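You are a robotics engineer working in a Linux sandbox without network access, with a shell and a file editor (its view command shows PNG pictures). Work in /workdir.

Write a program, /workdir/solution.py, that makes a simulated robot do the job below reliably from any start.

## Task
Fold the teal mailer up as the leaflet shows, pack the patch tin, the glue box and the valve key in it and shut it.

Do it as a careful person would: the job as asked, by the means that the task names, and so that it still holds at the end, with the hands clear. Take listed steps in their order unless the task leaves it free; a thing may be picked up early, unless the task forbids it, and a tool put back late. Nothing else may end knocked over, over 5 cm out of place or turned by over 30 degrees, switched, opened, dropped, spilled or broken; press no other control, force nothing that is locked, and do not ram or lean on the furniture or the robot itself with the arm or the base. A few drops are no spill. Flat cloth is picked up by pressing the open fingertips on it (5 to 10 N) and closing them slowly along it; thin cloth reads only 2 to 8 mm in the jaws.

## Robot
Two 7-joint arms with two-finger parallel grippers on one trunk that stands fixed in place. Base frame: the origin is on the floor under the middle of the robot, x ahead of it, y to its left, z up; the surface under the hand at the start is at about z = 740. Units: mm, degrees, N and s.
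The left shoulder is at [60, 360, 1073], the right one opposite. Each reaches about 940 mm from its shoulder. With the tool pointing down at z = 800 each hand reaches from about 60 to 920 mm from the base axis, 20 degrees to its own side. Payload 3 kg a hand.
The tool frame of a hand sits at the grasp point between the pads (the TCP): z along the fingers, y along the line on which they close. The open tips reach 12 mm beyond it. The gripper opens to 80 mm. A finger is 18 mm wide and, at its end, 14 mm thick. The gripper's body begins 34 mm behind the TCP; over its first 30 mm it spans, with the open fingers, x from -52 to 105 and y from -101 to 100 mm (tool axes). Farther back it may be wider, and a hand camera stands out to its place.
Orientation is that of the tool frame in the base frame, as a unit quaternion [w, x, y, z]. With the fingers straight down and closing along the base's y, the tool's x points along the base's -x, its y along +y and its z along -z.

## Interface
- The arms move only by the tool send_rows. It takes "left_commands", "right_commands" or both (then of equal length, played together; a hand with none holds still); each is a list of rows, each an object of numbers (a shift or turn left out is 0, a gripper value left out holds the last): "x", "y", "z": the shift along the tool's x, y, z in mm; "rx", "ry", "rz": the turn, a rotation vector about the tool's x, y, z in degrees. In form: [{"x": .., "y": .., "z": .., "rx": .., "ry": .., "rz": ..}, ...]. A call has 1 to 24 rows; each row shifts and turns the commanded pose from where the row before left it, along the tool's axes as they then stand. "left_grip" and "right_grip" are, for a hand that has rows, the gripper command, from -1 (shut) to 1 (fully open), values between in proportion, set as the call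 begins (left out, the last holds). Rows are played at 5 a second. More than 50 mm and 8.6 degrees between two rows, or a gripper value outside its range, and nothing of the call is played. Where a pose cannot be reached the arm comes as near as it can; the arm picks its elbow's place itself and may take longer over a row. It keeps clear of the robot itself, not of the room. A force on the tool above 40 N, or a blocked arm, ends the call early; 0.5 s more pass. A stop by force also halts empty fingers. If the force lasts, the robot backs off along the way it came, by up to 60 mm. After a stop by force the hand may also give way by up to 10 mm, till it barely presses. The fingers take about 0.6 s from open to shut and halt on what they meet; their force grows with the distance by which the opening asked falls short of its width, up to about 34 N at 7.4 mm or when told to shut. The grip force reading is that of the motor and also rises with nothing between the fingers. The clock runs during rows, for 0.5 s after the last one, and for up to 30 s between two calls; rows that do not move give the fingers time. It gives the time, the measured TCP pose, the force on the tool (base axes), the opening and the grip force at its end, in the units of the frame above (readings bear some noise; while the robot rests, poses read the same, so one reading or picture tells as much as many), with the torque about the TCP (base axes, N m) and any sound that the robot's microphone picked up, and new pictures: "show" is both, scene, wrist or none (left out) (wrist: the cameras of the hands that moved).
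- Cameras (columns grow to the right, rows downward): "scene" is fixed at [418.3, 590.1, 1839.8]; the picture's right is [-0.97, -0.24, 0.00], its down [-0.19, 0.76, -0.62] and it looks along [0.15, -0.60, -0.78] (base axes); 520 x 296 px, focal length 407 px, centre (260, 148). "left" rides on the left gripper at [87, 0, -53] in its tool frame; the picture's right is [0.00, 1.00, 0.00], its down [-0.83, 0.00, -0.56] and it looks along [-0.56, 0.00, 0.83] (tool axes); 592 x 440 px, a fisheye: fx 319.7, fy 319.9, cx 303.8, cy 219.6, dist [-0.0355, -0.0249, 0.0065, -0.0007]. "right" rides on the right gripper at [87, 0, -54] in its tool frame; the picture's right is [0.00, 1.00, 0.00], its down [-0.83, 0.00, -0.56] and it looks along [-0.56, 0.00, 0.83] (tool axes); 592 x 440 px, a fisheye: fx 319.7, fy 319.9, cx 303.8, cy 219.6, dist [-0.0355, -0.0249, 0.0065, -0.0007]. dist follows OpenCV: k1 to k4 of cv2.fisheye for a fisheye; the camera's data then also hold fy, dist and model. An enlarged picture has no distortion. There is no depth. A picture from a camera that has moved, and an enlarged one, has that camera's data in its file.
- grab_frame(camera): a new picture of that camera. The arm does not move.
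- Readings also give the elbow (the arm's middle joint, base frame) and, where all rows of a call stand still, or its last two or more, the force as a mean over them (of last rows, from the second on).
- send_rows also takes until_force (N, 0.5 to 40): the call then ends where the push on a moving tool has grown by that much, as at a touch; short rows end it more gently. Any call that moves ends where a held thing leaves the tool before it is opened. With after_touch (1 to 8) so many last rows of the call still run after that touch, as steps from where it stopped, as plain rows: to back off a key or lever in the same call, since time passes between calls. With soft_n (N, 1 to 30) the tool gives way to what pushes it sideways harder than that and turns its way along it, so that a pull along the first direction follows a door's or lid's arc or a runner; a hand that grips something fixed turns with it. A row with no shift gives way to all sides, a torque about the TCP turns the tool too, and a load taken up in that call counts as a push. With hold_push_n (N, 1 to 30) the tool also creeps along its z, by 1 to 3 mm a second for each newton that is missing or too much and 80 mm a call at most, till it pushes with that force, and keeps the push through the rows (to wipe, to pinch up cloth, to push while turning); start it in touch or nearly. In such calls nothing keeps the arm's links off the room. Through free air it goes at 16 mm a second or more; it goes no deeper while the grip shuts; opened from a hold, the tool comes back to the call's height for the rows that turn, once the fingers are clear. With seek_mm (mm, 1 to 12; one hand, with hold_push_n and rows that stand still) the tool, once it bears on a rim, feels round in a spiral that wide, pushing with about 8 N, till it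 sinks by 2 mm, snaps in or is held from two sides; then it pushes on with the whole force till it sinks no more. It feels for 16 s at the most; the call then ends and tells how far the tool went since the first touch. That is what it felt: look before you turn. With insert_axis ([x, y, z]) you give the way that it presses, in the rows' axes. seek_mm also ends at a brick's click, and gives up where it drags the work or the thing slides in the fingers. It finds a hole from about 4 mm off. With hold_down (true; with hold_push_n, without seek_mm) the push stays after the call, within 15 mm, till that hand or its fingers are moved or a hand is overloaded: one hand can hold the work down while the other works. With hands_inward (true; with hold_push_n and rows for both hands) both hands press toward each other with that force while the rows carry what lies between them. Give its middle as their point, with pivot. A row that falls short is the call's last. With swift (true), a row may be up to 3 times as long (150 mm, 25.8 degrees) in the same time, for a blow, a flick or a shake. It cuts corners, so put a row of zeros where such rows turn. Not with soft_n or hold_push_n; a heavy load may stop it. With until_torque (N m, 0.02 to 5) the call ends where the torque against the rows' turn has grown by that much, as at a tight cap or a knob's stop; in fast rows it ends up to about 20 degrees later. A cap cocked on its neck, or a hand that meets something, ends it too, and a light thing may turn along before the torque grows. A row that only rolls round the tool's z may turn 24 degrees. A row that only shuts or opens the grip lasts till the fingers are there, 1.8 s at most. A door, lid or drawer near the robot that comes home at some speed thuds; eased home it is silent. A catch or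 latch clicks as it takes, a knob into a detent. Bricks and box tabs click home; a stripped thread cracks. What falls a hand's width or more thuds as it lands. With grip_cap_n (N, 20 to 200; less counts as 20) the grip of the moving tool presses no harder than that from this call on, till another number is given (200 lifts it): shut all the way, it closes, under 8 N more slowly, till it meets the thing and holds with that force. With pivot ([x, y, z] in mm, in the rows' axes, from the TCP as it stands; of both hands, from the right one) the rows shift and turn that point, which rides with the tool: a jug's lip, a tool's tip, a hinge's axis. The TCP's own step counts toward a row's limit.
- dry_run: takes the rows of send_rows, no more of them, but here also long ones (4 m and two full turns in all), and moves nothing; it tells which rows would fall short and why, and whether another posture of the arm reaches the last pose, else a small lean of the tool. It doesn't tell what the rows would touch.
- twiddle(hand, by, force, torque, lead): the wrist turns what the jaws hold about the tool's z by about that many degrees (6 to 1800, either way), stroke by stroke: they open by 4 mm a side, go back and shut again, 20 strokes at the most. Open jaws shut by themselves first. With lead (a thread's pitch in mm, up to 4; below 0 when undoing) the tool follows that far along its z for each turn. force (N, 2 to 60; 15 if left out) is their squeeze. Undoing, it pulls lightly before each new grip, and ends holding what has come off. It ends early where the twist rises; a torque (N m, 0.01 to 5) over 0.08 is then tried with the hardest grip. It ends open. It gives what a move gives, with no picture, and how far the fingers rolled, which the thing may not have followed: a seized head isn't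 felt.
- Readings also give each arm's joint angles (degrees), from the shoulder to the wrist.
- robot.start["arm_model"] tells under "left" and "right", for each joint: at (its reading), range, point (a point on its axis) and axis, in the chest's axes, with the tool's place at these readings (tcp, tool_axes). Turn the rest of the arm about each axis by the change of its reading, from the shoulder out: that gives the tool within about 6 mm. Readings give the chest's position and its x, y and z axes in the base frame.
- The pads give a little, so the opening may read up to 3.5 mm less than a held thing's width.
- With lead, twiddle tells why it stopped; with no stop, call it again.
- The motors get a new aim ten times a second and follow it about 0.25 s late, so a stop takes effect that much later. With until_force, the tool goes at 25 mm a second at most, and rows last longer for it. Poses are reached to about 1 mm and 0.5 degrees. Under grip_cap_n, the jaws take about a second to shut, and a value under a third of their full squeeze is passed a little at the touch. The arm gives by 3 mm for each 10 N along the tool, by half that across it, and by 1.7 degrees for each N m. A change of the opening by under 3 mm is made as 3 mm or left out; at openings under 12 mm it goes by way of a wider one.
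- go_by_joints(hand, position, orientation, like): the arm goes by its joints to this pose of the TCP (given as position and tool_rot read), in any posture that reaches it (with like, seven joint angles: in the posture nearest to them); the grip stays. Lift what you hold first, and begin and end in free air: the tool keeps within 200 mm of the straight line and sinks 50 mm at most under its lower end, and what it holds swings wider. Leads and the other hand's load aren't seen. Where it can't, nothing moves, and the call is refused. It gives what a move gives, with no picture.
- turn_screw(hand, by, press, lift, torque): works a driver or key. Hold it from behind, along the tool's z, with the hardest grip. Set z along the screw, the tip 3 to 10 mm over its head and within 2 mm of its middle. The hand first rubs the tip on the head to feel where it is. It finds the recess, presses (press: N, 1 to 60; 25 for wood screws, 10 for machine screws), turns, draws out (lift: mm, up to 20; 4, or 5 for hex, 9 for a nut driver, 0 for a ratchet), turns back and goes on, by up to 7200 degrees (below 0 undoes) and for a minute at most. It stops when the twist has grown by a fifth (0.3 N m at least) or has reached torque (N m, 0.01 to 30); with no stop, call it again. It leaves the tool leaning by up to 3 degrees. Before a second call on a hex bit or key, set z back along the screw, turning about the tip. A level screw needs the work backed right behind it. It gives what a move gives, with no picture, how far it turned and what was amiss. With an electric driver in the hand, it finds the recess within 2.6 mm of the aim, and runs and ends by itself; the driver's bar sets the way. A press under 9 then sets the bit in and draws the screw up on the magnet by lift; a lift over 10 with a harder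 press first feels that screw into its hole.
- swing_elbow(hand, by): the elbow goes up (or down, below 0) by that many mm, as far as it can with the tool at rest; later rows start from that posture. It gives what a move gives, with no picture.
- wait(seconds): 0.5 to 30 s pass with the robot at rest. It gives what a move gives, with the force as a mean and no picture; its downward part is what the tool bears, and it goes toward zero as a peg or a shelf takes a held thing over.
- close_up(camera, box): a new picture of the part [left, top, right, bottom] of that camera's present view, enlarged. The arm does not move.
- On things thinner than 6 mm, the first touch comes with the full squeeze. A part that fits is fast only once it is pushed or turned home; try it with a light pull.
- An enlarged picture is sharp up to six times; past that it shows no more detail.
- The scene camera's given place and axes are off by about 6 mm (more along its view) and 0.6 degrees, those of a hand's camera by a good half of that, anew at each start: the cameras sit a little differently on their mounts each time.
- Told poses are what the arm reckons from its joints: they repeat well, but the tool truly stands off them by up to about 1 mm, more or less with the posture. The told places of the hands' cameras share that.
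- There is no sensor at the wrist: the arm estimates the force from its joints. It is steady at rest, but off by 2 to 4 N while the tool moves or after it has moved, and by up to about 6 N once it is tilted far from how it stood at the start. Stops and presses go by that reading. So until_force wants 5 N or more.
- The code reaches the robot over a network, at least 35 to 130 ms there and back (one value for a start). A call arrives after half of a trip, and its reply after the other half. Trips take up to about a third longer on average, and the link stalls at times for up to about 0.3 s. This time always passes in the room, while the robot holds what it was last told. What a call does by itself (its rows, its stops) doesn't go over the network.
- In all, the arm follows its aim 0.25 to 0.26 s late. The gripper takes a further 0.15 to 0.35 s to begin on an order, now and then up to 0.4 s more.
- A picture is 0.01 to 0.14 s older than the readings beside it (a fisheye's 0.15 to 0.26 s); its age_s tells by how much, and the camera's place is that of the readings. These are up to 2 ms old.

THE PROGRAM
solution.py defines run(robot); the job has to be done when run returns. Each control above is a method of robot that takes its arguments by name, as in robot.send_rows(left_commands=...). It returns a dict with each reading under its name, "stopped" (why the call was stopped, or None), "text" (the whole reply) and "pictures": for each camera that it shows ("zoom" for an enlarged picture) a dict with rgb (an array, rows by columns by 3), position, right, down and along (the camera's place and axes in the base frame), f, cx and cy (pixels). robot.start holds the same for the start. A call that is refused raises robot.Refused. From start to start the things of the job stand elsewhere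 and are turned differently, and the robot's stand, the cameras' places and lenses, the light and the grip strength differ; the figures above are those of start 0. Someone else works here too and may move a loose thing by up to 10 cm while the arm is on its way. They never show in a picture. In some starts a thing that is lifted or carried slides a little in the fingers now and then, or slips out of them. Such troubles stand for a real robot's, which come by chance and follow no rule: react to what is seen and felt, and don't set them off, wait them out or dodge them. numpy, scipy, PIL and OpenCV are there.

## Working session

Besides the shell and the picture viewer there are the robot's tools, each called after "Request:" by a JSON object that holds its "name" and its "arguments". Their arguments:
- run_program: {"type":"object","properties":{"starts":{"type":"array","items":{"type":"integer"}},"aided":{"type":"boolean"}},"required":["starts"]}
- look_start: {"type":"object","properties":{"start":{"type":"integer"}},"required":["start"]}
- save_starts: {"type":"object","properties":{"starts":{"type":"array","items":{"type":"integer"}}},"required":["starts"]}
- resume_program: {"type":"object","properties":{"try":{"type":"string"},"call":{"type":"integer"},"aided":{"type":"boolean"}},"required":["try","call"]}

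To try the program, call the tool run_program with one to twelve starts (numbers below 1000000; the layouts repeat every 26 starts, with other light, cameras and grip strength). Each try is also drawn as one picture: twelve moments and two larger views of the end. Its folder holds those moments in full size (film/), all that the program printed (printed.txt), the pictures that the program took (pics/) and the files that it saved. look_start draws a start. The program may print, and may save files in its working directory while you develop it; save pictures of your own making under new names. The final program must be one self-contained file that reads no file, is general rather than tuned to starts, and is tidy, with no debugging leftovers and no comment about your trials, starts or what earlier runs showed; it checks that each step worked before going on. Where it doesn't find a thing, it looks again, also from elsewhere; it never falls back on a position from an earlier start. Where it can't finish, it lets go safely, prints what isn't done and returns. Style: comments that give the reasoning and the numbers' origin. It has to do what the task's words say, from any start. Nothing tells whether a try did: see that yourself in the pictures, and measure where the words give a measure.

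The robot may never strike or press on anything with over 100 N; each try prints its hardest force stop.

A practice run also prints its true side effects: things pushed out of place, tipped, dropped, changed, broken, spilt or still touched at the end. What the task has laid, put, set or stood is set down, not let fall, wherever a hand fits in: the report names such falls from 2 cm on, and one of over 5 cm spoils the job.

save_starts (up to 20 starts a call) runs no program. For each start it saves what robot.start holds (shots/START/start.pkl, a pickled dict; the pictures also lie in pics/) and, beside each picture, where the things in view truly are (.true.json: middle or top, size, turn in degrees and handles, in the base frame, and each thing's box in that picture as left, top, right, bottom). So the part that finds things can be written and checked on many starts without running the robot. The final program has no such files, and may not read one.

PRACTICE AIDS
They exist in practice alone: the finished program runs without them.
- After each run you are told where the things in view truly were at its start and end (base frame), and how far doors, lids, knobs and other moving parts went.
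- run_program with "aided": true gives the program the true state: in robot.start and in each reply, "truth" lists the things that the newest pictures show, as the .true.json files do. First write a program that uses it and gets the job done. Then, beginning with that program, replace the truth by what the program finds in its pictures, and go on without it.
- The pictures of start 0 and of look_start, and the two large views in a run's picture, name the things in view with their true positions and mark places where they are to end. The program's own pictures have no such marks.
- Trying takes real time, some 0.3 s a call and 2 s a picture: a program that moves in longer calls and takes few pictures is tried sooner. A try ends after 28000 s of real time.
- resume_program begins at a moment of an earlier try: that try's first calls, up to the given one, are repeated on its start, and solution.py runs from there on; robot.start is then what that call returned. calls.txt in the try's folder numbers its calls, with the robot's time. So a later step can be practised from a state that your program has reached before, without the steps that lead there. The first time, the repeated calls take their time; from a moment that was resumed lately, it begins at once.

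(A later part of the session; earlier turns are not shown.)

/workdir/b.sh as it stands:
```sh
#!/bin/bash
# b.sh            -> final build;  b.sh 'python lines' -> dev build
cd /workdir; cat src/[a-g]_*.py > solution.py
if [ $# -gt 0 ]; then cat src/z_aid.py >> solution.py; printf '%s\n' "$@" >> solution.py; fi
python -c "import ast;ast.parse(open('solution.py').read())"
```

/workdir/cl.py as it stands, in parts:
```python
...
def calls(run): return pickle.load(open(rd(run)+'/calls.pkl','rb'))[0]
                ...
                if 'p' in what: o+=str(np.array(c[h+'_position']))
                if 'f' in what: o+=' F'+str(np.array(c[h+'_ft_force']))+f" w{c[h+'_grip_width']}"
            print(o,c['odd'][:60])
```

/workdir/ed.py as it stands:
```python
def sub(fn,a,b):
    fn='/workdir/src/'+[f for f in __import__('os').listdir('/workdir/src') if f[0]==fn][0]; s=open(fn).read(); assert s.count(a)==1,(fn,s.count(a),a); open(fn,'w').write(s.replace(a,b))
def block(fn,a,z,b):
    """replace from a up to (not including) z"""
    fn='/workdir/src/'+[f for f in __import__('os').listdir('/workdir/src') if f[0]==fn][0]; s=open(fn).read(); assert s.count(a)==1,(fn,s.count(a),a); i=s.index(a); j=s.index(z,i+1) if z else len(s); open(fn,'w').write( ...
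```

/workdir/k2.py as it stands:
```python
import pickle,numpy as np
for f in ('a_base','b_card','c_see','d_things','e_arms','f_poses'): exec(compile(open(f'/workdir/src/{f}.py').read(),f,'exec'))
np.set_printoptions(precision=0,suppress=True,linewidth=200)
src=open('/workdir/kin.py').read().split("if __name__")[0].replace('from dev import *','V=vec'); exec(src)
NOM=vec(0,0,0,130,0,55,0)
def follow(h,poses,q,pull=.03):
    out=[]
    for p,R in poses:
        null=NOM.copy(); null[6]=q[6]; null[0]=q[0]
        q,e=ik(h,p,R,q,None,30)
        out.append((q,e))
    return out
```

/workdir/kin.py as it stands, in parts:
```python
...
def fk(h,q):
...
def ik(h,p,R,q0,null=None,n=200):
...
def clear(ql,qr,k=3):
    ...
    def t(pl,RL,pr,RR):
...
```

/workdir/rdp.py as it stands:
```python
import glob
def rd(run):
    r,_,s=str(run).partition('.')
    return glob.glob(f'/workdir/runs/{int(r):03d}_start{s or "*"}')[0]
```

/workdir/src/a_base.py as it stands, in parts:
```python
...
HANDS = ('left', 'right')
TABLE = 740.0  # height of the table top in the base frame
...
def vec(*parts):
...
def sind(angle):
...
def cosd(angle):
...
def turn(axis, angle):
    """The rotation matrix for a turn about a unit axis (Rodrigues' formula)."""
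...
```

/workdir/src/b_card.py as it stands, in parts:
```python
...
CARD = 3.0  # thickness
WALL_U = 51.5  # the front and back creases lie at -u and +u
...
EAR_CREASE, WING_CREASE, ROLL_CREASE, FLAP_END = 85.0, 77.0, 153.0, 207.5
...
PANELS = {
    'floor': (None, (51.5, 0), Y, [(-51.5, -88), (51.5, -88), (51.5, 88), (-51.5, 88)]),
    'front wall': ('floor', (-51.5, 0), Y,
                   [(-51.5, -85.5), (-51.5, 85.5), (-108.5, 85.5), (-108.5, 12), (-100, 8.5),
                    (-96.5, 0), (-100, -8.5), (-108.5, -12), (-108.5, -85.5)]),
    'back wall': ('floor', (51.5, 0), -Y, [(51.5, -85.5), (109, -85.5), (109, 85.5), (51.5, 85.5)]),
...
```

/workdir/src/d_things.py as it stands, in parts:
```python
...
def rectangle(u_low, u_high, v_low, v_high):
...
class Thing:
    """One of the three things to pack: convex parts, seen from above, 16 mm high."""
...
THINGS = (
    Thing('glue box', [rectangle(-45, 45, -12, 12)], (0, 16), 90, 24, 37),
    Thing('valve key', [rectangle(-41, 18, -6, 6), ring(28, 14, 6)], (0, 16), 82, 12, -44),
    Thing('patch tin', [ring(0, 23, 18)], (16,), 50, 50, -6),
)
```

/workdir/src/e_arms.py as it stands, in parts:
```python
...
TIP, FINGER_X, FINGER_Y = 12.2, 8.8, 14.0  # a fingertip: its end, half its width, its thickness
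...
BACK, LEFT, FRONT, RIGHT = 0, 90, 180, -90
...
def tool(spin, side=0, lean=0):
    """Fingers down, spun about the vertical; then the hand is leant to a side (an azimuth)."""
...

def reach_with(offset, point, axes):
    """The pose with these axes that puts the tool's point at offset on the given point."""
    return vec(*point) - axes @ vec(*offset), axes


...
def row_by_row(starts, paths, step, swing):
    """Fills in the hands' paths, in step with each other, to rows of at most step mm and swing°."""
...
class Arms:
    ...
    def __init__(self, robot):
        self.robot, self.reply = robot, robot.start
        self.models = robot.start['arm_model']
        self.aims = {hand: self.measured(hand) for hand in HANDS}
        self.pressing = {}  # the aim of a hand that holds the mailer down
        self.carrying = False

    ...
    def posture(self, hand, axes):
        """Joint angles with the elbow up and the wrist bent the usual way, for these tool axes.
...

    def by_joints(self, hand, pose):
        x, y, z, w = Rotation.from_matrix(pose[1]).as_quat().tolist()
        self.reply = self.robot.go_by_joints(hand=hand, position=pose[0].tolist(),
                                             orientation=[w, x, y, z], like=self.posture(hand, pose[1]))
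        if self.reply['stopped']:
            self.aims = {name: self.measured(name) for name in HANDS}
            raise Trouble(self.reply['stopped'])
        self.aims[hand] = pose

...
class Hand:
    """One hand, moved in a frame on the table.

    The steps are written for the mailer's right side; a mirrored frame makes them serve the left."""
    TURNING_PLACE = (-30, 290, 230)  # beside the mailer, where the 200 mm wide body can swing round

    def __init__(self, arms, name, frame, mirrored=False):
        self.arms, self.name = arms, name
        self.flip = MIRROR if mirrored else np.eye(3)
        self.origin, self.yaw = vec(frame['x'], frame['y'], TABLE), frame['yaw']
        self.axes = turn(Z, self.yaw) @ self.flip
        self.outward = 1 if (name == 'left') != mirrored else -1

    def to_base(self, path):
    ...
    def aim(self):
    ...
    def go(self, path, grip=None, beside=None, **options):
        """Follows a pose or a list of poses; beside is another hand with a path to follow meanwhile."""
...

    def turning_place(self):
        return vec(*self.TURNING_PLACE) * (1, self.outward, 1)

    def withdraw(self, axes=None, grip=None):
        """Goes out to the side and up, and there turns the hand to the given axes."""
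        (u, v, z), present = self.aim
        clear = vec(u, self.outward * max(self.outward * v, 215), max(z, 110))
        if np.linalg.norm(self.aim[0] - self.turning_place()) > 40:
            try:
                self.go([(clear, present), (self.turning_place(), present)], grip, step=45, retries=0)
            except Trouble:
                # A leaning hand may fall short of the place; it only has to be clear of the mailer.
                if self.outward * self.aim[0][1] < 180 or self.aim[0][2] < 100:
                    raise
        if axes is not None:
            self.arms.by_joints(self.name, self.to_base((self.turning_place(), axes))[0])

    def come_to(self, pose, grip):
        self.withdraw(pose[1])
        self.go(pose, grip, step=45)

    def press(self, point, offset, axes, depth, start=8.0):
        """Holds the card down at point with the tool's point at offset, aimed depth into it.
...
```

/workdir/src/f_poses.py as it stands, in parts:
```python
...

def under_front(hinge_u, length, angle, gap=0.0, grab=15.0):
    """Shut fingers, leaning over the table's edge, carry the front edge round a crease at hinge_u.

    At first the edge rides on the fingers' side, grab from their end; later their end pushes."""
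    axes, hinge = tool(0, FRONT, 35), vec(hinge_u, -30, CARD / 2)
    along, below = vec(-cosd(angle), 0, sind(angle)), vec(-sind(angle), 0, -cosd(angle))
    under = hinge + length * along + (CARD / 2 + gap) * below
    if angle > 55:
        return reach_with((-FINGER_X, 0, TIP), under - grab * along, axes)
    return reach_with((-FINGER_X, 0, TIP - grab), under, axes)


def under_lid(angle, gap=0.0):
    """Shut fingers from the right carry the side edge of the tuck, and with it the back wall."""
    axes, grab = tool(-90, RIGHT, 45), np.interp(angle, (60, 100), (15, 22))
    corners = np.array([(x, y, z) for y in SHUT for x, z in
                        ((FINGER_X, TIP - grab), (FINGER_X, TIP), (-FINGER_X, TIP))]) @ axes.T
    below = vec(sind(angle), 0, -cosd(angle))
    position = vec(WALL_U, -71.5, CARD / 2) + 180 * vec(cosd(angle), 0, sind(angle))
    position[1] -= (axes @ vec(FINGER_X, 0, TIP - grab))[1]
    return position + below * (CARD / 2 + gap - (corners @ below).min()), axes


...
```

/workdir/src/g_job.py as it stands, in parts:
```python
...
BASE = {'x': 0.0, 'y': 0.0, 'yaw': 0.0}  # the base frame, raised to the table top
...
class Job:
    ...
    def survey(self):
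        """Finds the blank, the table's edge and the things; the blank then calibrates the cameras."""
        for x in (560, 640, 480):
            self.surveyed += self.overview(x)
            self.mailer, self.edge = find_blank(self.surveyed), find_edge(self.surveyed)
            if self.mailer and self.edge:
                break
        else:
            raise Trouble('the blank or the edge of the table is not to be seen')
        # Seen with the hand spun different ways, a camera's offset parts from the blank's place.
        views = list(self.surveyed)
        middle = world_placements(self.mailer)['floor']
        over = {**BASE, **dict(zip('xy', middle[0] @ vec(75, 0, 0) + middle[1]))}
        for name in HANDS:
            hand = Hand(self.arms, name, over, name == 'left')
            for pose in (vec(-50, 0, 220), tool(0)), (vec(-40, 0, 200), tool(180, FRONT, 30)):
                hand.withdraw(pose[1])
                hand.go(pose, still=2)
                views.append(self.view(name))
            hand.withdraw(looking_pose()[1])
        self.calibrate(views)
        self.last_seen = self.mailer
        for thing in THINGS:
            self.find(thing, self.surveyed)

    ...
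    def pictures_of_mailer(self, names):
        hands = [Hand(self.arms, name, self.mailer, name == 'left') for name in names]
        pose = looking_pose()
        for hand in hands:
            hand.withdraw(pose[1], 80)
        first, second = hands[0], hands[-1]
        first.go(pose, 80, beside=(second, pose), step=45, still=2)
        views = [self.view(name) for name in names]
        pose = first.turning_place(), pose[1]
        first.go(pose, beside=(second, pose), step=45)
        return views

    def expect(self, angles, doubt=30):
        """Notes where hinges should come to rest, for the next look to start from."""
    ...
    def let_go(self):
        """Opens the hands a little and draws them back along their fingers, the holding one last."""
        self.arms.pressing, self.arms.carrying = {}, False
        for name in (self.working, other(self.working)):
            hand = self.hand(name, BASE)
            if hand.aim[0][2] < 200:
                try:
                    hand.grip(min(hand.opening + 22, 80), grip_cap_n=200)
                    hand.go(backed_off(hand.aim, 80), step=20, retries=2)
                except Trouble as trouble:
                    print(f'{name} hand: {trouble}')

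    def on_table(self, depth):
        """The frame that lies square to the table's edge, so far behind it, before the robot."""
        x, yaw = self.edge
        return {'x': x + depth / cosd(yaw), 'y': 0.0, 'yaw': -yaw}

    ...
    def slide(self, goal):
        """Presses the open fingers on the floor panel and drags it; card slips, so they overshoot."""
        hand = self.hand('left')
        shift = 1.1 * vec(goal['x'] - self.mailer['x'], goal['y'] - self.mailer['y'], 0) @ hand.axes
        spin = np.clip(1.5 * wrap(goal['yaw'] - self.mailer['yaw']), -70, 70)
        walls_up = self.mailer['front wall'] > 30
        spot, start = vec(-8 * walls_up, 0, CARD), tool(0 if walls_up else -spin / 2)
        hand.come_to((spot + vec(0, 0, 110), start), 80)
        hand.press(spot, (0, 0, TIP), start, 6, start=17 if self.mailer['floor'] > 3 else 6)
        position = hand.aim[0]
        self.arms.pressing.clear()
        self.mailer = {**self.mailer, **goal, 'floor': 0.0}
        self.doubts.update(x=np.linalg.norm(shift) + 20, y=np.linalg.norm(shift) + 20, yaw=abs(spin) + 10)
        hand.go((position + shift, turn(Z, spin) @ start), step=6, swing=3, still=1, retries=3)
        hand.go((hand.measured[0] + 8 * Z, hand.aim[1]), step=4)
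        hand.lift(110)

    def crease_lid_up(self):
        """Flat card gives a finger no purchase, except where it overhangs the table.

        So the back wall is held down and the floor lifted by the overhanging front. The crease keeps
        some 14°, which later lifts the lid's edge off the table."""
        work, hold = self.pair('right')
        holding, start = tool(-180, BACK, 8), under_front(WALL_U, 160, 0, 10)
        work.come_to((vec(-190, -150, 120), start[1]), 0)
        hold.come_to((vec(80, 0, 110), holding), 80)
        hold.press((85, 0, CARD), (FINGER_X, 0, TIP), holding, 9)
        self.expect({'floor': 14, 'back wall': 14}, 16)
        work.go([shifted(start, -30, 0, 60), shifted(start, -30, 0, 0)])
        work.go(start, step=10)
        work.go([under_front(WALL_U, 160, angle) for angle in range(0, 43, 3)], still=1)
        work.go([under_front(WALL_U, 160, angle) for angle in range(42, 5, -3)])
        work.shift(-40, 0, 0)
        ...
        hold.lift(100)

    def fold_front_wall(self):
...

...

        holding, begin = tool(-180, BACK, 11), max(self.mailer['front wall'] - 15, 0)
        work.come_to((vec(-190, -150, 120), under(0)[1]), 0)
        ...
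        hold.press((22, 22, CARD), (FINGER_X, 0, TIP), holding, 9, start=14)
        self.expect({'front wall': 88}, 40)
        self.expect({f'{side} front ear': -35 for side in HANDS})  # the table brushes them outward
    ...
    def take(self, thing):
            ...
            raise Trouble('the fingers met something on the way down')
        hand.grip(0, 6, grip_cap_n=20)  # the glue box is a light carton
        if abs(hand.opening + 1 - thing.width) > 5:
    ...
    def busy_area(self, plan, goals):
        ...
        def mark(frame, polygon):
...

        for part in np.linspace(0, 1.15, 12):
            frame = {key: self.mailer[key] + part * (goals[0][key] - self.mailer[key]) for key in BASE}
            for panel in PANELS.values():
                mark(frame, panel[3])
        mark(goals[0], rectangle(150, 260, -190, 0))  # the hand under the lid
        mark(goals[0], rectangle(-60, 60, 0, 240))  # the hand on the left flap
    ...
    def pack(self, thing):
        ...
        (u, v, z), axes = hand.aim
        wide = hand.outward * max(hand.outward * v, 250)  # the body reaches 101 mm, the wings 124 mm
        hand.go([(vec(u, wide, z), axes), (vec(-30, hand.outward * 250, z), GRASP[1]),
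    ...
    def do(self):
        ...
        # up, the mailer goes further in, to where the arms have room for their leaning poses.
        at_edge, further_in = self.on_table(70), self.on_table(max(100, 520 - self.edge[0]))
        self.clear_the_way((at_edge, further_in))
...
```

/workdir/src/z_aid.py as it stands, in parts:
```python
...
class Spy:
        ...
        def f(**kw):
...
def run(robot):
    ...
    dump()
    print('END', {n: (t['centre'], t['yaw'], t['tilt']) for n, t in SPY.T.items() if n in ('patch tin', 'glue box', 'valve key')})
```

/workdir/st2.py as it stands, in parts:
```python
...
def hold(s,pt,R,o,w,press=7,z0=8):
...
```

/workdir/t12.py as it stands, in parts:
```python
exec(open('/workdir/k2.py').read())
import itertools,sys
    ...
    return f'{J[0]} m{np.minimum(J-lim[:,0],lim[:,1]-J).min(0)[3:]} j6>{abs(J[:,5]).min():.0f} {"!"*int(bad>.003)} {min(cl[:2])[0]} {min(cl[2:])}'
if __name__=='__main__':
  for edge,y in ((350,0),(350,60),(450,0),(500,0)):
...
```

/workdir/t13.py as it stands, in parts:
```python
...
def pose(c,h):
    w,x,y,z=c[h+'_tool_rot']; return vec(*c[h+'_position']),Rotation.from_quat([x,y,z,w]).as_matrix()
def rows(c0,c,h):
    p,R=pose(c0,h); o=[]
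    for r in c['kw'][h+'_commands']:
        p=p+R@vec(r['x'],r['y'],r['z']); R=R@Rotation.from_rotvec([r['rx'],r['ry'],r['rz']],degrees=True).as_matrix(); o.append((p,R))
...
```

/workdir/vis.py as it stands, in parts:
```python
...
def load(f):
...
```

```bash
cd /workdir && python - <<'E'
from ed import *
block('f','def under_front(','def under_lid(','''# At the front edge the right hand leans to its own shoulder, where its wrist can only bend far
# enough with the elbow swung out. Both hands stand 25° askew, which keeps their wrists apart.
ASKEW = 25
ELBOW_OUT = [-43, 58, 82, 158, -120, 62, 100]


def under_front(hinge_u, length, angle, gap=0.0, grab=15.0):
    """Shut fingers, leaning over the table's edge, carry the front edge round a crease at hinge_u.

    At first the edge rides on the fingers' corner, grab from their end; later their end pushes."""
    axes, hinge = tool(ASKEW, FRONT + ASKEW, 35), vec(hinge_u, -45, CARD / 2)
    along, below = vec(-cosd(angle), 0, sind(angle)), vec(-sind(angle), 0, -cosd(angle))
    under = hinge + length * along + (CARD / 2 + gap) * below
    if angle > 55:
        return reach_with((-FINGER_X, -FINGER_Y, TIP), under - grab * along, axes)
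    return reach_with((-FINGER_X, -FINGER_Y, TIP - grab), under, axes)


''')
sub('e','''    def by_joints(self, hand, pose):''','''    def by_joints(self, hand, pose, like=None):''')
sub('e','''orientation=[w, x, y, z], like=self.posture(hand, pose[1]))''','''orientation=[w, x, y, z],
                                             like=like or self.posture(hand, pose[1]))''')
sub('e','''    TURNING_PLACE = (-30, 290, 230)  # beside the mailer, where the 200 mm wide body can swing round
''','')
sub('e','''        return vec(*self.TURNING_PLACE) * (1, self.outward, 1)
''','''        """Beside the mailer, where the 200 mm wide body can swing round; not close to the shoulder."""
        return vec(max(-30, 490 - self.origin[0]), 290 * self.outward, 230)
''')
block('g','''        holding, start = tool(-180, BACK, 8)''','''        self.expect({'floor': 14''','''        holding, start = tool(-180, BACK, 8), under_front(WALL_U, 160, 0, 10)
        self.come_to_front(work)
        hold.come_to((vec(80, 0, 110), holding), 80)
        hold.press((85, 0, CARD), (FINGER_X, 0, TIP), holding, 9)
''')
sub('g','''    def crease_lid_up(self):''','''    def come_to_front(self, work):
        position, axes = under_front(-WALL_U, 57, 0)
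        work.withdraw(tool(ASKEW), 0)
        self.arms.by_joints(work.name, work.to_base((position + vec(-20, -20, 150), axes))[0], ELBOW_OUT)

    def crease_lid_up(self):''')
block('g','''        holding, begin = tool(-180, BACK, 11)''','''        self.expect({'front wall': 88}''','''        holding, begin = tool(ASKEW - 180, BACK + ASKEW, 12), max(self.mailer['front wall'] - 15, 0)
        self.come_to_front(work)
        hold.come_to((vec(32, 22, 110), holding), 64)
        hold.press((32, 22, CARD), (FINGER_X, 0, TIP), holding, 9, start=14)
''')
sub('g','''(0, 0, TIP), start, 6, start=17''','''(0, 0, TIP), start, 4.5, start=17''')
E
cat > mock.py <<'E'
import sys,traceback
exec(open('/workdir/k2.py').read()); exec(compile(open('/workdir/src/g_job.py').read(),'g_job','exec'))
LIM=np.array(AM['right']['range'])
class Mock:
    Refused=type('Refused',(Exception,),{})
    def __init__(s):
        s.q={h:vec(*AM[h]['at']) for h in HANDS}; s.cmd={h:fk(h,s.q[h])[:2] for h in HANDS}; s.w={h:80 for h in HANDS}; s.start={**s.reply(),'arm_model':AM}; s.seen=set()
    def reply(s):
        o={'stopped':None,'text':'','time_s':0}
        for h in HANDS:
            x,y,z,w=Rotation.from_matrix(s.cmd[h][1]).as_quat(); o.update({h+'_position':s.cmd[h][0]+vec(0,0,max(0,754-s.cmd[h][0][2])*(s.cmd[h][0][2]>740)*2),h+'_tool_rot':[w,x,y,z],h+'_grip_width':s.w[h]})
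        return o
    def note(s,msg):
        fr=[x for x in traceback.extract_stack() if x.filename=='g_job']; ex=[x for x in traceback.extract_stack() if x.filename=='e_arms' and x.name in('withdraw','come_to','press')]
        print(f'  {fr[-1].name}:{fr[-1].lineno} {ex[-1].name if ex else ""} {msg}')
    def check(s,hs,errs,Q):
        m=''
        for h in hs:
            if errs[h]>.004: m+=f' {h} SHORT {errs[h]*300:.0f} {s.q[h]}'
            J=np.array([q[h] for q in Q]); mg=np.minimum(J-LIM[:,0],LIM[:,1]-J).min(0)
            if mg.min()<5: m+=f' {h} limit j{mg.argmin()+1} {mg.min():.0f}'
            if abs(J[:,5]).min()<4: m+=f' {h} j6~0'
        c=min(clear(q['left'],q['right'],1)[0] for q in Q[::2]+Q[-1:])
        if c[0]<32: m+=f' clear {c}'
        if m: s.note(m)
    def send_rows(s,**k):
        hs=[h for h in HANDS if h+'_commands' in k]; errs={h:0 for h in hs}; Q=[]
        for i in range(len(k[hs[0]+'_commands'])):
            for h in hs:
                r=k[h+'_commands'][i]; p,R=s.cmd[h]; d=vec(r['x'],r['y'],r['z']); w=vec(r['rx'],r['ry'],r['rz']); assert np.linalg.norm(d)<=50 and np.linalg.norm(w)<=8.6
                s.cmd[h]=(p+R@d,R@Rotation.from_rotvec(w,degrees=True).as_matrix()); s.q[h],e=ik(h,*s.cmd[h],s.q[h],None,40); errs[h]=max(errs[h],e)
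            Q.append(dict(s.q))
        for h in hs:
            if h+'_grip' in k: s.w[h]=(k[h+'_grip']+1)*40
        s.check(hs,errs,Q); return s.reply()
    def go_by_joints(s,hand,position,orientation,like):
        w,x,y,z=orientation; P=vec(*position),Rotation.from_quat([x,y,z,w]).as_matrix(); q,e=ik(hand,*P,like,vec(*like),80)
        p0=s.cmd[hand][0]; path=np.array([fk(hand,s.q[hand]+t*(q-s.q[hand]))[0] for t in np.linspace(0,1,12)]); dev=np.linalg.norm(path-np.linspace(p0,P[0],12),axis=1).max(); sink=min(p0[2],P[0][2])-path[:,2].min()
        if dev>150 or sink>40: s.note(f'{hand} joint path dev {dev:.0f} sink {sink:.0f} {s.q[hand]} -> {q}')
        s.q[hand],s.cmd[hand]=q,P; s.check([hand],{hand:e},[dict(s.q)]); return s.reply()
    def wait(s,seconds): return s.reply()
def mock(edge,blank=(120,-60,-20),only=None):
    job=Job(Mock()); job.edge=(edge,0); job.mailer={'x':edge+blank[0],'y':blank[1],'yaw':blank[2],**dict.fromkeys(PANELS,0.)}
    Job.view=lambda s,c:None; Job.fit=lambda s,v:None; Job.pinch=staticmethod(lambda h,t:h.grip(0)); Job.calibrate=lambda s,v:None; Job.find=lambda *a:None; Job.clear_the_way=lambda *a:None
    globals()['find_blank']=lambda v:job.mailer; globals()['find_edge']=lambda v:job.edge
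    job.places={'glue box':(edge+100,-420,50),'valve key':(edge+300,-300,-70),'patch tin':(edge+350,340,0)}; PL=dict(job.places); packed=set()
    Thing.find=lambda s,*a:PL[s.name]; Thing.refine=lambda s,v,p,l:p; Job.is_packed=lambda s,t:s.places[t.name] is None
    def grip(h,o,rows=2,**k):
        h.go(h.aim,o,still=rows,**k)
        if k.get('grip_cap_n')==20: job.arms.reply[h.name+'_grip_width']=[t for t in THINGS if job.places[t.name] is None][-1].width
    Hand.grip=grip
    job.do()
if __name__=='__main__':
    for e in sys.argv[1:]: print('edge',e); mock(int(e))
E
time python mock.py 350 500
```

```text
edge 350
  survey:85 withdraw  left j6~0
  survey:85 withdraw  right j6~0
  survey:86   right j6~0
  survey:88 withdraw  right j6~0
  pictures_of_mailer:105 withdraw  right limit j4 3
  pictures_of_mailer:107   right limit j4 3
  pictures_of_mailer:110   right limit j4 3
  pictures_of_mailer:105 withdraw  right limit j4 3
  come_to_front:202  right joint path dev 208 sink 124 [  4. -11.   5. 147.   1.  44. -17.] -> [ -52.   60.   94.  167. -118.   66.  107.]
  crease_lid_up:215   right limit j7 2
  crease_lid_up:216   right limit j7 3
  crease_lid_up:219   right limit j7 2
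  crease_lid_up:220   right limit j7 4
  pictures_of_mailer:105 withdraw  right SHORT 142 [-115.    8.  110.  142. -135.  -15.  106.] right limit j4 2 right j6~0
  come_to_front:202  right joint path dev 208 sink 124 [  4. -11.   5. 147.   1.  44. -17.] -> [ -52.   60.   94.  167. -118.   66.  107.]
  fold_front_wall:236   right limit j7 2
  fold_front_wall:237   right limit j7 3
  fold_front_wall:242   right limit j4 2
  pictures_of_mailer:105 withdraw  right SHORT 70 [-121.    7.  114.  144. -127.  -15.   98.] right limit j4 2 right j6~0
  fold_back_wall:265 press  left j6~0
  fold_back_wall:269   left j6~0
  fold_ears:287   right j6~0 clear (22, 'w6', 'w6')
  fold_ears:294   clear (30, 'hand', 'hand')
  fold_ears:301   right j6~0
  fold_ears:302   clear (-2, 'w6', 'w6')
  fold_ears:304   right j6~0
  pictures_of_mailer:105 withdraw  right j6~0
  pictures_of_mailer:105 withdraw right joint path dev 123 sink 115 [-131.   21.  136.  159.   16.   18.  -63.] -> [  2. -13.   5. 151.  26.  37. -84.]
  fold_ears:287   left j6~0 clear (22, 'w6', 'w6')
  fold_ears:294   clear (30, 'hand', 'hand')
  fold_ears:301   left j6~0
  fold_ears:302   clear (-2, 'w6', 'w6')
  fold_ears:304   left j6~0
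  pictures_of_mailer:105 withdraw  left j6~0
  pictures_of_mailer:105 withdraw left joint path dev 123 sink 115 [-131.   21.  136.  159.   16.   18.  -63.] -> [  2. -13.   5. 151.  26.  37. -84.]
  hold_side_wall:376 withdraw  left j6~0
  hold_side_wall:376 come_to  left j6~0
  fold_tuck:398   clear (10, 'hand', 'hand')
  pictures_of_mailer:105 withdraw  left j6~0
  hold_side_wall:376 withdraw  left j6~0
  hold_side_wall:376 come_to  left j6~0
  pictures_of_mailer:105 withdraw  left j6~0
  hold_side_wall:376 withdraw  right j6~0
  hold_side_wall:376 come_to  right j6~0
  pictures_of_mailer:105 withdraw  right j6~0
edge 500
  survey:88 withdraw  right j6~0
  come_to_front:202  right joint path dev 188 sink 124 [  4.  -3.   4. 138.   0.  45. -17.] -> [ -53.   59.   84.  150. -120.   54.   90.]
  pictures_of_mailer:105 withdraw right joint path dev 139 sink 132 [-97.  37.  91. 149. -85.  15.  41.] -> [  2.  -5.   3. 142.  24.  38. -83.]
  come_to_front:202  right joint path dev 188 sink 124 [  4.  -3.   4. 138.   0.  45. -17.] -> [ -53.   59.   84.  150. -120.   54.   90.]
  pictures_of_mailer:105 withdraw right joint path dev 159 sink 149 [-97.  43.  92. 149. -89.  21.  41.] -> [  2.  -5.   3. 142.  24.  38. -83.]
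  fold_ears:287   right j6~0 clear (13, 'w6', 'w6')
  fold_ears:294   clear (30, 'hand', 'hand')
  fold_ears:302   right j6~0
  fold_ears:303   right j6~0
  fold_ears:304   right j6~0
  fold_ears:287   left j6~0 clear (13, 'w6', 'w6')
  fold_ears:294   clear (30, 'hand', 'hand')
  fold_ears:302   left j6~0
  fold_ears:303   left j6~0
  fold_ears:304   left j6~0
  hold_side_wall:376 withdraw  left j6~0
  hold_side_wall:376 come_to  left j6~0
  hold_side_wall:377   left limit j7 5
  hold_side_wall:378   left limit j7 5
  fold_tuck:398   right j6~0 clear (10, 'hand', 'hand')
  leave_side_wall:382   left limit j7 5
  pictures_of_mailer:105 withdraw  left j6~0
  hold_side_wall:376 withdraw  left j6~0
  hold_side_wall:376 come_to  left j6~0
  hold_side_wall:377   left limit j7 5
  hold_side_wall:378   left limit j7 5
  leave_side_wall:382   left limit j7 5
  pictures_of_mailer:105 withdraw  left j6~0
  hold_side_wall:376 withdraw  right j6~0
  hold_side_wall:376 come_to  right j6~0
  hold_side_wall:377   right limit j7 5
  hold_side_wall:378   right limit j7 5
  leave_side_wall:382   right limit j7 5
  pictures_of_mailer:105 withdraw  right j6~0
  shut_lid:437   right j6~0
  shut_lid:438   right j6~0
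real	0m17.907s
user	0m17.805s
sys	0m0.092s
```

```bash
cd /workdir && cat > t15.py <<'E'
exec(open('/workdir/k2.py').read())
LIM=np.array(AM['right']['range'])
def jp(q0,q1):
    path=np.array([fk('right',q0+t*(q1-q0))[0] for t in np.linspace(0,1,12)]); return round(np.linalg.norm(path-np.linspace(path[0],path[-1],12),axis=1).max()),round(min(path[0,2],path[-1,2])-path[:,2].min())
for edge in (350,420,500):
 for sp in (25,30):
  for like in (vec(-70,35,70,145,-40,55,0),vec(-70,48,75,145,-50,60,10),vec(-75,60,80,145,-60,70,20)):
    o=vec(edge+70,0,740); T=(vec(max(490,o[0]-30),-290,970),tool(sp)); R=tool(sp,180+sp,35)
    q0,_=ik('right',*T,vec(0,10,0,135,0,55,0),vec(0,10,0,135,0,55,0),80); q1,_=ik('right',*T,like,like,80)
    st=T; J=[q1]; bad=0
    for G in [(o+vec(-150,-50,60),R),(o+vec(-150,-30,-17),R),(o+vec(-115,-30,-17),R),(o+vec(-80,-30,100),R),(o+vec(-15,-30,30),R),(o+vec(-100,-30,40),R),(o+vec(-100,-90,140),R),T]:
        F=follow('right',row_by_row({'r':st},{'r':[G]},30,6)['r'],J[-1]); J+=[f[0] for f in F]; st=G; bad=max(bad,max(f[1] for f in F))
        if G[0][2]==723: low=J[-1]
    J=np.array(J); print(edge,sp,q1,jp(q0,q1),low,'m',np.minimum(J-LIM[:,0],LIM[:,1]-J).min(0)[[1,3,4,6]],'j6',J[:,5].min().round(),'!'*int(bad>.003),jp(J[-1],q0))
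E
python t15.py
```

```text
350 25 [-95.  39. 105. 144. -46.  58.  18.] (145, 130) [-139.  -22.  162.  150. -139.   22.  117.] m [59. 10. 25.  2.] j6 1.0 ! (146, 131)
350 25 [-91.  47. 103. 143. -53.  64.  23.] (167, 146) [ -29.   73.   59.  152. -147.   71.  114.] m [25.  6. 17.  2.] j6 24.0  (211, 171)
350 25 [-88.  58. 102. 142. -61.  72.  28.] (194, 162) [ -29.   73.   59.  152. -147.   71.  114.] m [25.  6. 17.  2.] j6 45.0  (211, 171)
350 30 [-94.  40. 105. 144. -46.  58.  13.] (148, 132) [-143.  -21.  162.  152. -146.   21.  117.] m [59.  9. 18.  2.] j6 -5.0 ! (143, 129)
350 30 [-91.  48. 103. 143. -54.  65.  18.] (169, 147) [ -27.   68.   58.  151. -147.   64.  114.] m [30.  7. 16.  2.] j6 25.0  (187, 159)
350 30 [-88.  59. 102. 142. -61.  73.  23.] (197, 164) [ -27.   68.   58.  151. -147.   64.  114.] m [30.  7. 16.  2.] j6 44.0  (187, 159)
420 25 [-95.  39. 105. 144. -46.  58.  18.] (145, 130) [-89. -52. 145. 150.  -2. -31.  51.] m [46.  2. 96. 63.] j6 -31.0 ! (84, 79)
420 25 [-91.  47. 103. 143. -53.  64.  23.] (167, 146) [ -27.   64.   57.  144. -143.   57.  114.] m [34. 16. 20.  2.] j6 25.0  (171, 149)
420 25 [-88.  58. 102. 142. -61.  72.  28.] (194, 162) [ -29.   66.   58.  144. -144.   59.  112.] m [32. 16. 20.  4.] j6 39.0  (177, 152)
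420 30 [-94.  40. 105. 144. -46.  58.  13.] (148, 132) [ -25.   60.   55.  143. -145.   51.  114.] m [39. 15. 19.  2.] j6 0.0  (152, 136)
420 30 [-91.  48. 103. 143. -54.  65.  18.] (169, 147) [ -25.   60.   55.  143. -145.   51.  114.] m [39. 16. 19.  2.] j6 16.0  (152, 136)
420 30 [-88.  59. 102. 142. -61.  73.  23.] (197, 164) [ -32.   70.   58.  144. -146.   57.  105.] m [29. 16. 16. 11.] j6 38.0  (179, 154)
500 25 [-85.  31.  95. 135. -39.  55.  12.] (102, 95) [ -21.   57.   51.  132. -140.   43.  113.] m [42. 23. 23.  2.] j6 6.0  (101, 94)
500 25 [-82.  42.  95. 134. -49.  62.  18.] (134, 121) [ -22.   59.   52.  132. -140.   44.  112.] m [40. 25. 23.  3.] j6 10.0  (108, 100)
500 25 [-80.  55.  96. 133. -59.  71.  24.] (171, 147) [ -31.   69.   58.  134. -141.   51.  102.] m [30. 26. 21. 13.] j6 35.0  (150, 133)
500 30 [-84.  32.  95. 135. -40.  55.   7.] (105, 98) [ -18.   55.   48.  131. -142.   37.  114.] m [44. 22. 21.  2.] j6 0.0  (87, 82)
500 30 [-82.  43.  95. 134. -50.  62.  14.] (137, 123) [ -25.   61.   53.  132. -142.   42.  106.] m [38. 25. 21.  9.] j6 10.0  (111, 103)
500 30 [-80.  56.  96. 133. -60.  72.  20.] (173, 149) [ -34.   72.   58.  134. -143.   49.   95.] m [27. 26. 19. 20.] j6 35.0  (152, 135)
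```

```bash
cd /workdir && cat > t16.py <<'E'
exec(open('/workdir/k2.py').read())
from cl import calls
def jp(h,q0,q1):
    path=np.array([fk(h,q0+t*(q1-q0))[0] for t in np.linspace(0,1,12)]); return round(np.linalg.norm(path-np.linspace(path[0],path[-1],12),axis=1).max()),round(min(path[0,2],path[-1,2])-path[:,2].min())
for r in ('61.15','61.1'):
    C={c['n']:c for c in calls(r)}
    for n,c in C.items():
        if c['k']=='go_by_joints' and n>1 and 'left_position' in C[n-1]:
            h=c['kw']['hand']; q0,q1=vec(*C[n-1][h+'_joint angles']),vec(*c[h+'_joint angles']); d=jp(h,q0,q1)
            if d[1]>25: print(r,n,h,q0,q1,d,round(c['time_s']-C[n-1]['time_s'],1))
E
python t16.py; grep -n "ASKEW\|ELBOW_OUT" src/*.py | cut -c1-150
```

```text
61.15 152 right [ 125.   54. -100.  158.   98.   33.  -52.] [  5. -12.   2. 151.  25.  37. -83.] (217, 192) 4.8
src/f_poses.py:28:ASKEW = 25
src/f_poses.py:29:ELBOW_OUT = [-43, 58, 82, 158, -120, 62, 100]
src/f_poses.py:36:    axes, hinge = tool(ASKEW, FRONT + ASKEW, 35), vec(hinge_u, -45, CARD / 2)
src/g_job.py:201:        work.withdraw(tool(ASKEW), 0)
src/g_job.py:202:        self.arms.by_joints(work.name, work.to_base((position + vec(-20, -20, 150), axes))[0], ELBOW_OUT)
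src/g_job.py:230:        holding, begin = tool(ASKEW - 180, BACK + ASKEW, 12), max(self.mailer['front wall'] - 15, 0)
```

```bash
cd /workdir && python - <<'E'
from ed import *
sub('f',"Both hands stand 25° askew, which keeps their wrists apart.\nASKEW = 25\nELBOW_OUT = [-43, 58, 82, 158, -120, 62, 100]","Both hands stand askew, which keeps their wrists apart.\nASKEW = 30\nELBOW_OUT = [-48, 65, 82, 158, -122, 65, 95]")
sub('g','''        holding, begin = tool(ASKEW - 180, BACK + ASKEW, 12), max(self.mailer['front wall'] - 15, 0)''','''        holding, begin = tool(-160, BACK + 20, 12), max(self.mailer['front wall'] - 15, 0)''')
sub('g','''vec(32, 22, 110)''','''vec(36, 22, 110)''')
sub('g','''(32, 22, CARD)''','''(36, 22, CARD)''')
sub('g','''        work.withdraw(tool(ASKEW), 0)
''','''        work.withdraw(grip=0)
''')
sub('g','''        self.arms.by_joints(work.name, work.to_base((position + vec(-20, -20, 150), axes))[0], ELBOW_OUT)
''','''        self.arms.by_joints(work.name, work.to_base((position + vec(-20, -20, 150), axes))[0], ELBOW_OUT)
        work.grip(0, 1)
''')
sub('g','''        work.withdraw(grip=0)
''','''        work.withdraw()
''')
sub('e','''                self.go([(clear, present), (self.turning_place(), present)], grip, step=45, retries=0)
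''','''                self.go([(clear, present), (self.turning_place(), upright(present))], grip, step=45,
                        retries=0)
''')
sub('e','''def reach_with(''','''def upright(axes):
    """These axes with the lean taken out."""
    across = np.cross(axes[:, 2], -Z)
    return turn(across / (np.linalg.norm(across) + 1e-9), np.degrees(np.arccos(np.clip(-axes[2, 2], -1, 1)))) @ axes


def reach_with(''')
sub('g','''    def on_table(self, depth):''','''    def on_table(self, depth, y=0.0):''')
sub('g','''        return {'x': x + depth / cosd(yaw), 'y': 0.0, 'yaw': -yaw}''','''        return {'x': x + depth / cosd(yaw) - y * np.tan(np.radians(yaw)), 'y': y, 'yaw': yaw}''')
sub('g','''self.on_table(70), self.on_table(max(100, 520 - self.edge[0]))''','''(self.on_table(70, max(0, 430 - self.edge[0]) / 2),
                               self.on_table(580 - self.edge[0]))''')
sub('g','''        for part in np.linspace(0, 1.15, 12):
            frame = {key: self.mailer[key] + part * (goals[0][key] - self.mailer[key]) for key in BASE}
            for panel in PANELS.values():
                mark(frame, panel[3])
''','''        for start, end, polygons in ((self.mailer, goals[0], [panel[3] for panel in PANELS.values()]),
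                                     (*goals, [rectangle(-55, 55, -FLAP_END, FLAP_END)])):
            for part in np.linspace(0, 1.15, 12):
                for polygon in polygons:
                    mark({key: start[key] + part * (end[key] - start[key]) for key in BASE}, polygon)
''')
E
sed -i 's/if dev>150 or sink>40:/if dev>260:/' mock.py; python mock.py 350 420 500 | grep -v "j6~0$"; python - <<'E'
exec(open('/workdir/lib.py').read())
import json
for s in (1,15,4):
    T=json.load(open(glob.glob(f'/workdir/shots/{s}/pics/*scene.true.json')[0])); T=T if isinstance(T,list) else T.get('things',T)
    print(s,[ (t['name'],t.get('centre'),t.get('yaw')) for t in T if 'mailer' not in t['name']])
E
```

```text
edge 350
  pictures_of_mailer:105 withdraw  right limit j4 3
  pictures_of_mailer:107   right limit j4 3
  pictures_of_mailer:110   right limit j4 3
  pictures_of_mailer:105 withdraw  right limit j4 3
  crease_lid_up:216   right limit j7 2
  crease_lid_up:217   right limit j7 3
  crease_lid_up:220   right limit j7 2
  crease_lid_up:221   right limit j7 5
  fold_front_wall:237   right limit j7 2
  fold_front_wall:238   right limit j7 3
  pictures_of_mailer:105 withdraw  right SHORT 53 [-93.  29. 107. 143. -36.  52.  11.] right limit j4 2
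  fold_ears:288   right j6~0 clear (9, 'w6', 'w6')
  fold_ears:295   clear (30, 'hand', 'hand')
  fold_ears:303   right j6~0 clear (26, 'w6', 'w6')
  fold_ears:288   left j6~0 clear (9, 'w6', 'w6')
  fold_ears:295   clear (30, 'hand', 'hand')
  fold_ears:303   left j6~0 clear (26, 'w6', 'w6')
  fold_tuck:399   clear (10, 'hand', 'hand')
edge 420
  pictures_of_mailer:105 withdraw  right SHORT 19 [-95.  37. 105. 144. -44.  57.  12.] right limit j4 2
  pictures_of_mailer:105 withdraw  right limit j4 4
  fold_ears:288   right j6~0 clear (9, 'w6', 'w6')
  fold_ears:295   clear (30, 'hand', 'hand')
  fold_ears:303   right j6~0 clear (26, 'w6', 'w6')
  fold_ears:288   left j6~0 clear (9, 'w6', 'w6')
  fold_ears:295   clear (30, 'hand', 'hand')
  fold_ears:303   left j6~0 clear (26, 'w6', 'w6')
  fold_tuck:399   clear (10, 'hand', 'hand')
edge 500
  fold_ears:288   right j6~0 clear (10, 'w6', 'w6')
  fold_ears:295   clear (30, 'hand', 'hand')
  fold_ears:303   right j6~0 clear (22, 'w6', 'w6')
  fold_ears:288   left j6~0 clear (10, 'w6', 'w6')
  fold_ears:295   clear (30, 'hand', 'hand')
  fold_ears:303   left j6~0 clear (22, 'w6', 'w6')
  fold_tuck:399   clear (10, 'hand', 'hand')
1 [('patch tin', [402.0, 141.0, 748.0], 94.0), ('glue box', [490.0, -323.0, 748.0], 66.0), ('valve key', [446.0, -501.0, 748.0], -4.0), ('leaflet', [912.0, -58.0, 873.0], -87.0)]
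15 [('patch tin', [810.0, 338.0, 748.0], 35.0), ('glue box', [575.0, -290.0, 748.0], 49.0), ('valve key', [660.0, -222.0, 748.0], -101.0)]
4 [('patch tin', [607.0, 324.0, 748.0], -101.0), ('glue box', [755.0, -228.0, 748.0], 21.0), ('valve key', [645.0, -298.0, 748.0], -39.0)]
```

```bash
cd /workdir && python - <<'E'
from ed import *
block('e','    def turning_place(self):','    def come_to(','''    def turning_place(self):
        """Beside the mailer, where the 200 mm wide body can swing round; not close to the shoulder."""
        x, y, _ = self.origin
        return (vec(max(x - 30, 490), y + 290 * self.side, TABLE + 230) - self.origin) @ self.axes

    def withdraw(self, axes=None, grip=None):
        """Goes out to the side and up, and there turns the hand to the given axes."""
        (x, y, z), present = self.arms.aims[self.name][0], self.aim[1]
        y += self.side * max(215 - self.side * (y - self.origin[1]), 0)
        clear = (vec(max(x, 420), y, max(z, TABLE + 110)) - self.origin) @ self.axes
        if np.linalg.norm(self.aim[0] - self.turning_place()) > 40:
            try:
                self.go([(clear, present), (self.turning_place(), upright(present))], grip, step=45,
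                        retries=0)
            except Trouble:
                # A leaning hand may fall short of the place; it only has to be clear of the mailer.
                if abs(self.aim[0][1]) < 170 or self.aim[0][2] < 100:
                    raise
        if axes is not None:
            self.arms.by_joints(self.name, self.to_base((self.turning_place(), axes))[0])

''')
sub('e',"""        self.outward = 1 if (name == 'left') != mirrored else -1
""","""        self.side = 1 if name == 'left' else -1  # of the robot
""")
s=open('src/g_job.py').read().replace('hand.outward','hand.side'); open('src/g_job.py','w').write(s)
sub('g','''        hands = [Hand(self.arms, name, self.mailer, name == 'left') for name in names]
''','''        frame = {'x': max(self.mailer['x'], 460), 'y': self.mailer['y'], 'yaw': 0.0}  # within easy reach
        hands = [Hand(self.arms, name, frame, name == 'left') for name in names]
''')
E
sed -i "s/if c\[0\]<32: m+=f' clear {c}'/if c[0]<32: q=min(Q,key=lambda q:clear(q['left'],q['right'],1)[0]); m+=f' clear {c}'+(f\" {q['left']} {q['right']} {fk('left',q['left'])[2][4]} {fk('right',q['right'])[2][4]}\" if 'w6' in c else '')/" mock.py; python mock.py 350 | grep -v "j6~0$"; sed -n '289p;304p' src/g_job.py
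```

```text
edge 350
  crease_lid_up:217   right limit j7 2
  crease_lid_up:218   right limit j7 3
  crease_lid_up:221   right limit j7 2
  crease_lid_up:222   right limit j7 5
  fold_front_wall:238   right limit j7 2
  fold_front_wall:239   right limit j7 3
  fold_ears:289   right j6~0 clear (9, 'w6', 'w6') [  15.   31.   18.  127.   68.   18. -126.] [ 16.  38.  21. 119.  77.  -6. -94.] [449. 121. 989.] [459. -73. 970.]
  fold_ears:296   clear (30, 'hand', 'hand')
  fold_ears:304   right j6~0 clear (26, 'w6', 'w6') [  15.   31.   18.  127.   68.   18. -126.] [ 26.  39.   7. 120.  38.  -8. -38.] [449. 121. 989.] [459. -98. 936.]
  fold_ears:289   left j6~0 clear (9, 'w6', 'w6') [ 16.  38.  21. 119.  77.  -6. -94.] [  15.   31.   18.  127.   68.   18. -126.] [459.  74. 970.] [ 449. -121.  989.]
  fold_ears:296   clear (30, 'hand', 'hand')
  fold_ears:304   left j6~0 clear (26, 'w6', 'w6') [ 26.  39.   7. 120.  38.  -8. -38.] [  15.   31.   18.  127.   68.   18. -126.] [459.  98. 936.] [ 449. -121.  989.]
  fold_tuck:400   clear (10, 'hand', 'hand')
            work.go([at_back_ear(back, angle, 50) for angle in [*range(0, 101, 10), *range(90, 29, -10)]])
        work.go([at_back_ear(back, angle, 0) for angle in [*range(50, 151, 10), *range(140, 69, -10)]])
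```

```bash
cd /workdir && ./b.sh 'USE_TRUTH=True'
```

```text
(no output)
```

Request:
{"name": "run_program", "arguments": {"starts": [1], "aided": true}}

```text
start 1: the program ran to its end; ended at 361 s after 191 calls; force stops 0; side effects: none; picture: runs/062_start1/film.png
truly, at the start (base frame, mm): teal mailer middle [470.0, -61.0, 742.0], turned -106.0 degrees; patch tin middle [402.0, 141.0, 748.0], turned 94.0 degrees; teal mailer inside top [474.0, -62.0, 743.0], turned -106.0 degrees; glue box middle [490.0, -323.0, 748.0], turned 66.0 degrees; valve key middle [446.0, -501.0, 748.0], turned -4.0 degrees; teal mailer left lid wing middle [651.0, -11.0, 741.0], turned to 0.0 degrees (shut 90.0, open 0.0); teal mailer left back ear middle [576.0, 20.0, 741.0], turned to 0.0 degrees (shut 90.0, open 0.0); teal mailer left wall top middle [511.0, 83.0, 742.0], turned to -0.0 degrees (shut 90.0, open 0.0); teal mailer left outer wall middle [502.0, 52.0, 742.0], turned to 0.0 degrees (shut 90.0, open 0.0); teal mailer left inner wall middle [520.0, 113.0, 742.0], turned to -0.0 degrees (shut 90.0, open 0.0); teal mailer lid middle [624.0, -105.0, 741.0], turned to 0.0 degrees (shut 90.0, open 0.0); teal mailer back wall middle [548.0, -83.0, 741.0], turned to -0.0 degrees (shut 90.0, open 0.0); teal mailer tuck flap middle [696.0, -125.0, 741.0], turned to 0.0 degrees (shut 90.0, open 0.0); teal mailer left front ear middle [424.0, 64.0, 742.0], turned to 0.0 degrees (shut 90.0, open 0.0); leaflet middle [912.0, -58.0, 873.0], turned -87.0 degrees; teal mailer right lid wing middle [597.0, -199.0, 741.0], turned to 0.0 degrees (shut 90.0, open 0.0)
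truly, at the end (base frame, mm): teal mailer middle [417.0, 37.0, 742.0], turned -93.0 degrees; patch tin middle [403.0, 336.0, 748.0], turned 94.0 degrees; teal mailer inside top [421.0, 37.0, 743.0], turned -93.0 degrees; glue box middle [537.0, -417.0, 748.0], turned 66.0 degrees; valve key middle [446.0, -501.0, 748.0], turned -4.0 degrees; teal mailer left inner wall middle [426.0, 218.0, 742.0], turned to -0.0 degrees (shut 90.0, open 0.0); teal mailer right inner wall middle [407.0, -144.0, 742.0], turned to -0.0 degrees (shut 90.0, open 0.0); teal mailer left wall top middle [425.0, 187.0, 742.0], turned to -0.0 degrees (shut 90.0, open 0.0); teal mailer right wall top middle [409.0, -112.0, 742.0], turned to -0.0 degrees (shut 90.0, open 0.0); teal mailer right back ear middle [490.0, -74.0, 742.0], turned to 0.0 degrees (shut 90.0, open 0.0); teal mailer left outer wall middle [423.0, 155.0, 742.0], turned to 0.0 degrees (shut 90.0, open 0.0); teal mailer left back ear middle [501.0, 140.0, 742.0], turned to 0.0 degrees (shut 90.0, open 0.0); teal mailer right outer wall middle [410.0, -80.0, 742.0], turned to 0.0 degrees (shut 90.0, open 0.0); teal mailer right lid wing middle [571.0, -69.0, 742.0], turned to 0.0 degrees (shut 90.0, open 0.0); teal mailer left lid wing middle [581.0, 127.0, 742.0], turned to 0.0 degrees (shut 90.0, open 0.0); teal mailer left front ear middle [343.0, 149.0, 742.0], turned to 0.0 degrees (shut 90.0, open 0.0)
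truly, parts that move: teal mailer left lid wing turns from 90 (shut) to 0 (open) degrees: 0 at the start, 0 to 0 on the way, 0 at the end; teal mailer left back ear turns from 90 (shut) to 0 (open) degrees: 0 at the start, 0 to 0 on the way, 0 at the end; teal mailer left wall top turns from 90 (shut) to 0 (open) degrees: -0 at the start, -0 to -0 on the way, -0 at the end; teal mailer left outer wall turns from 90 (shut) to 0 (open) degrees: 0 at the start, 0 to 0 on the way, 0 at the end; teal mailer left inner wall turns from 90 (shut) to 0 (open) degrees: -0 at the start, -0 to -0 on the way, -0 at the end; teal mailer lid turns from 90 (shut) to 0 (open) degrees: 0 at the start, 0 to 0 on the way, 0 at the end; teal mailer back wall turns from 90 (shut) to 0 (open) degrees: -0 at the start, -0 to -0 on the way, -0 at the end; teal mailer tuck flap turns from 90 (shut) to 0 (open) degrees: 0 at the start, 0 to 0 on the way, -0 at the end
  L0 n31 edge 348,1.0 [-3.3 -3.6  8.6 -0.1  0.5  0.1] [ 1.4 -3.  -1.9 -0.2  0.3 -0.2] (470,-61,-16) err [ 1.5 -0.6  0.3] 
  L1 glue box [ 491.1 -321.6  246. ] err [1.1 1.4 0. ]
  L2 valve key [ 449.1 -498.9  176. ] err [3.1 2.1 0. ]
  L3 patch tin [403.  139.5   0. ] err [ 1.  -1.5  0. ]
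@ move glue box n31 59s
@ take glue box n31 59s
  L4 glue box [ 491.2 -321.2  246. ] err [1.2 1.8 0. ]
  L5 n49 q0.90 (470,-61,-16) err [0.6 0.  0.2] 
@ move patch tin n49 88s
@ take patch tin n49 88s
  L6 patch tin [402.  139.5   0. ] err [ 0.  -1.5  0. ]
  L7 n67 q0.91 (470,-61,-16) err [ 0.5 -0.5  0.3] 
  L8 n73 q0.92 (470,-61,-16) err [ 0.6 -0.3  0.2] 
@ slide  n73 126s
  L9 n89 q0.90 (423,15,-6) err [ 0.7 -0.4 -0. ] 
@ slide  n89 157s
  L10 n104 q0.92 (415,33,-5) err [ 0.9 -0.5  0.1] 
@ slide  n104 184s
  L11 n119 q0.92 (415,37,-4) err [ 0.9 -0.1  0.2] 
@ slide  n119 209s
  L12 n134 q0.93 (415,38,-3) err [0.7 0.1 0.1] 
@ crease_lid_up  n134 234s
  ! 141 crease_lid_up:1209 right hand out of reach: row 4 (row 4: the arm would meet the robot's body; short by 6.0 mm and 0.0 degrees)
lift the lid off the table: a pose is out of reach
  L13 n153 q0.92 (416,38,-3) err [ 0.7 -0.2 -0.1] tip=0(+1) B=-0(+2)
@ crease_lid_up  n153 277s
  ! 160 crease_lid_up:1209 right hand out of reach: row 4 (row 4: the arm would meet the robot's body; short by 6.0 mm and 0.0 degrees)
lift the lid off the table: a pose is out of reach
  L14 n172 q0.92 (416,37,-3) err [ 0.8 -0.1  0.1] tip=0(+1) B=-0(+2)
@ crease_lid_up  n172 320s
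  ! 179 crease_lid_up:1209 right hand out of reach: row 4 (row 4: the arm would meet the robot's body; short by 6.0 mm and 0.0 degrees)
lift the lid off the table: a pose is out of reach
  L15 n191 q0.91 (417,37,-3) err [ 0.7  0.  -0.1] tip=0(+1) B=-0(+2)
Not done: could not lift the lid off the table
END {'patch tin': ([403.0, 336.0, 748.0], 94.0, 0), 'glue box': ([537.0, -417.0, 748.0], 66.0, 0), 'valve key': ([446.0, -501.0, 748.0], -4.0, 0)}
```

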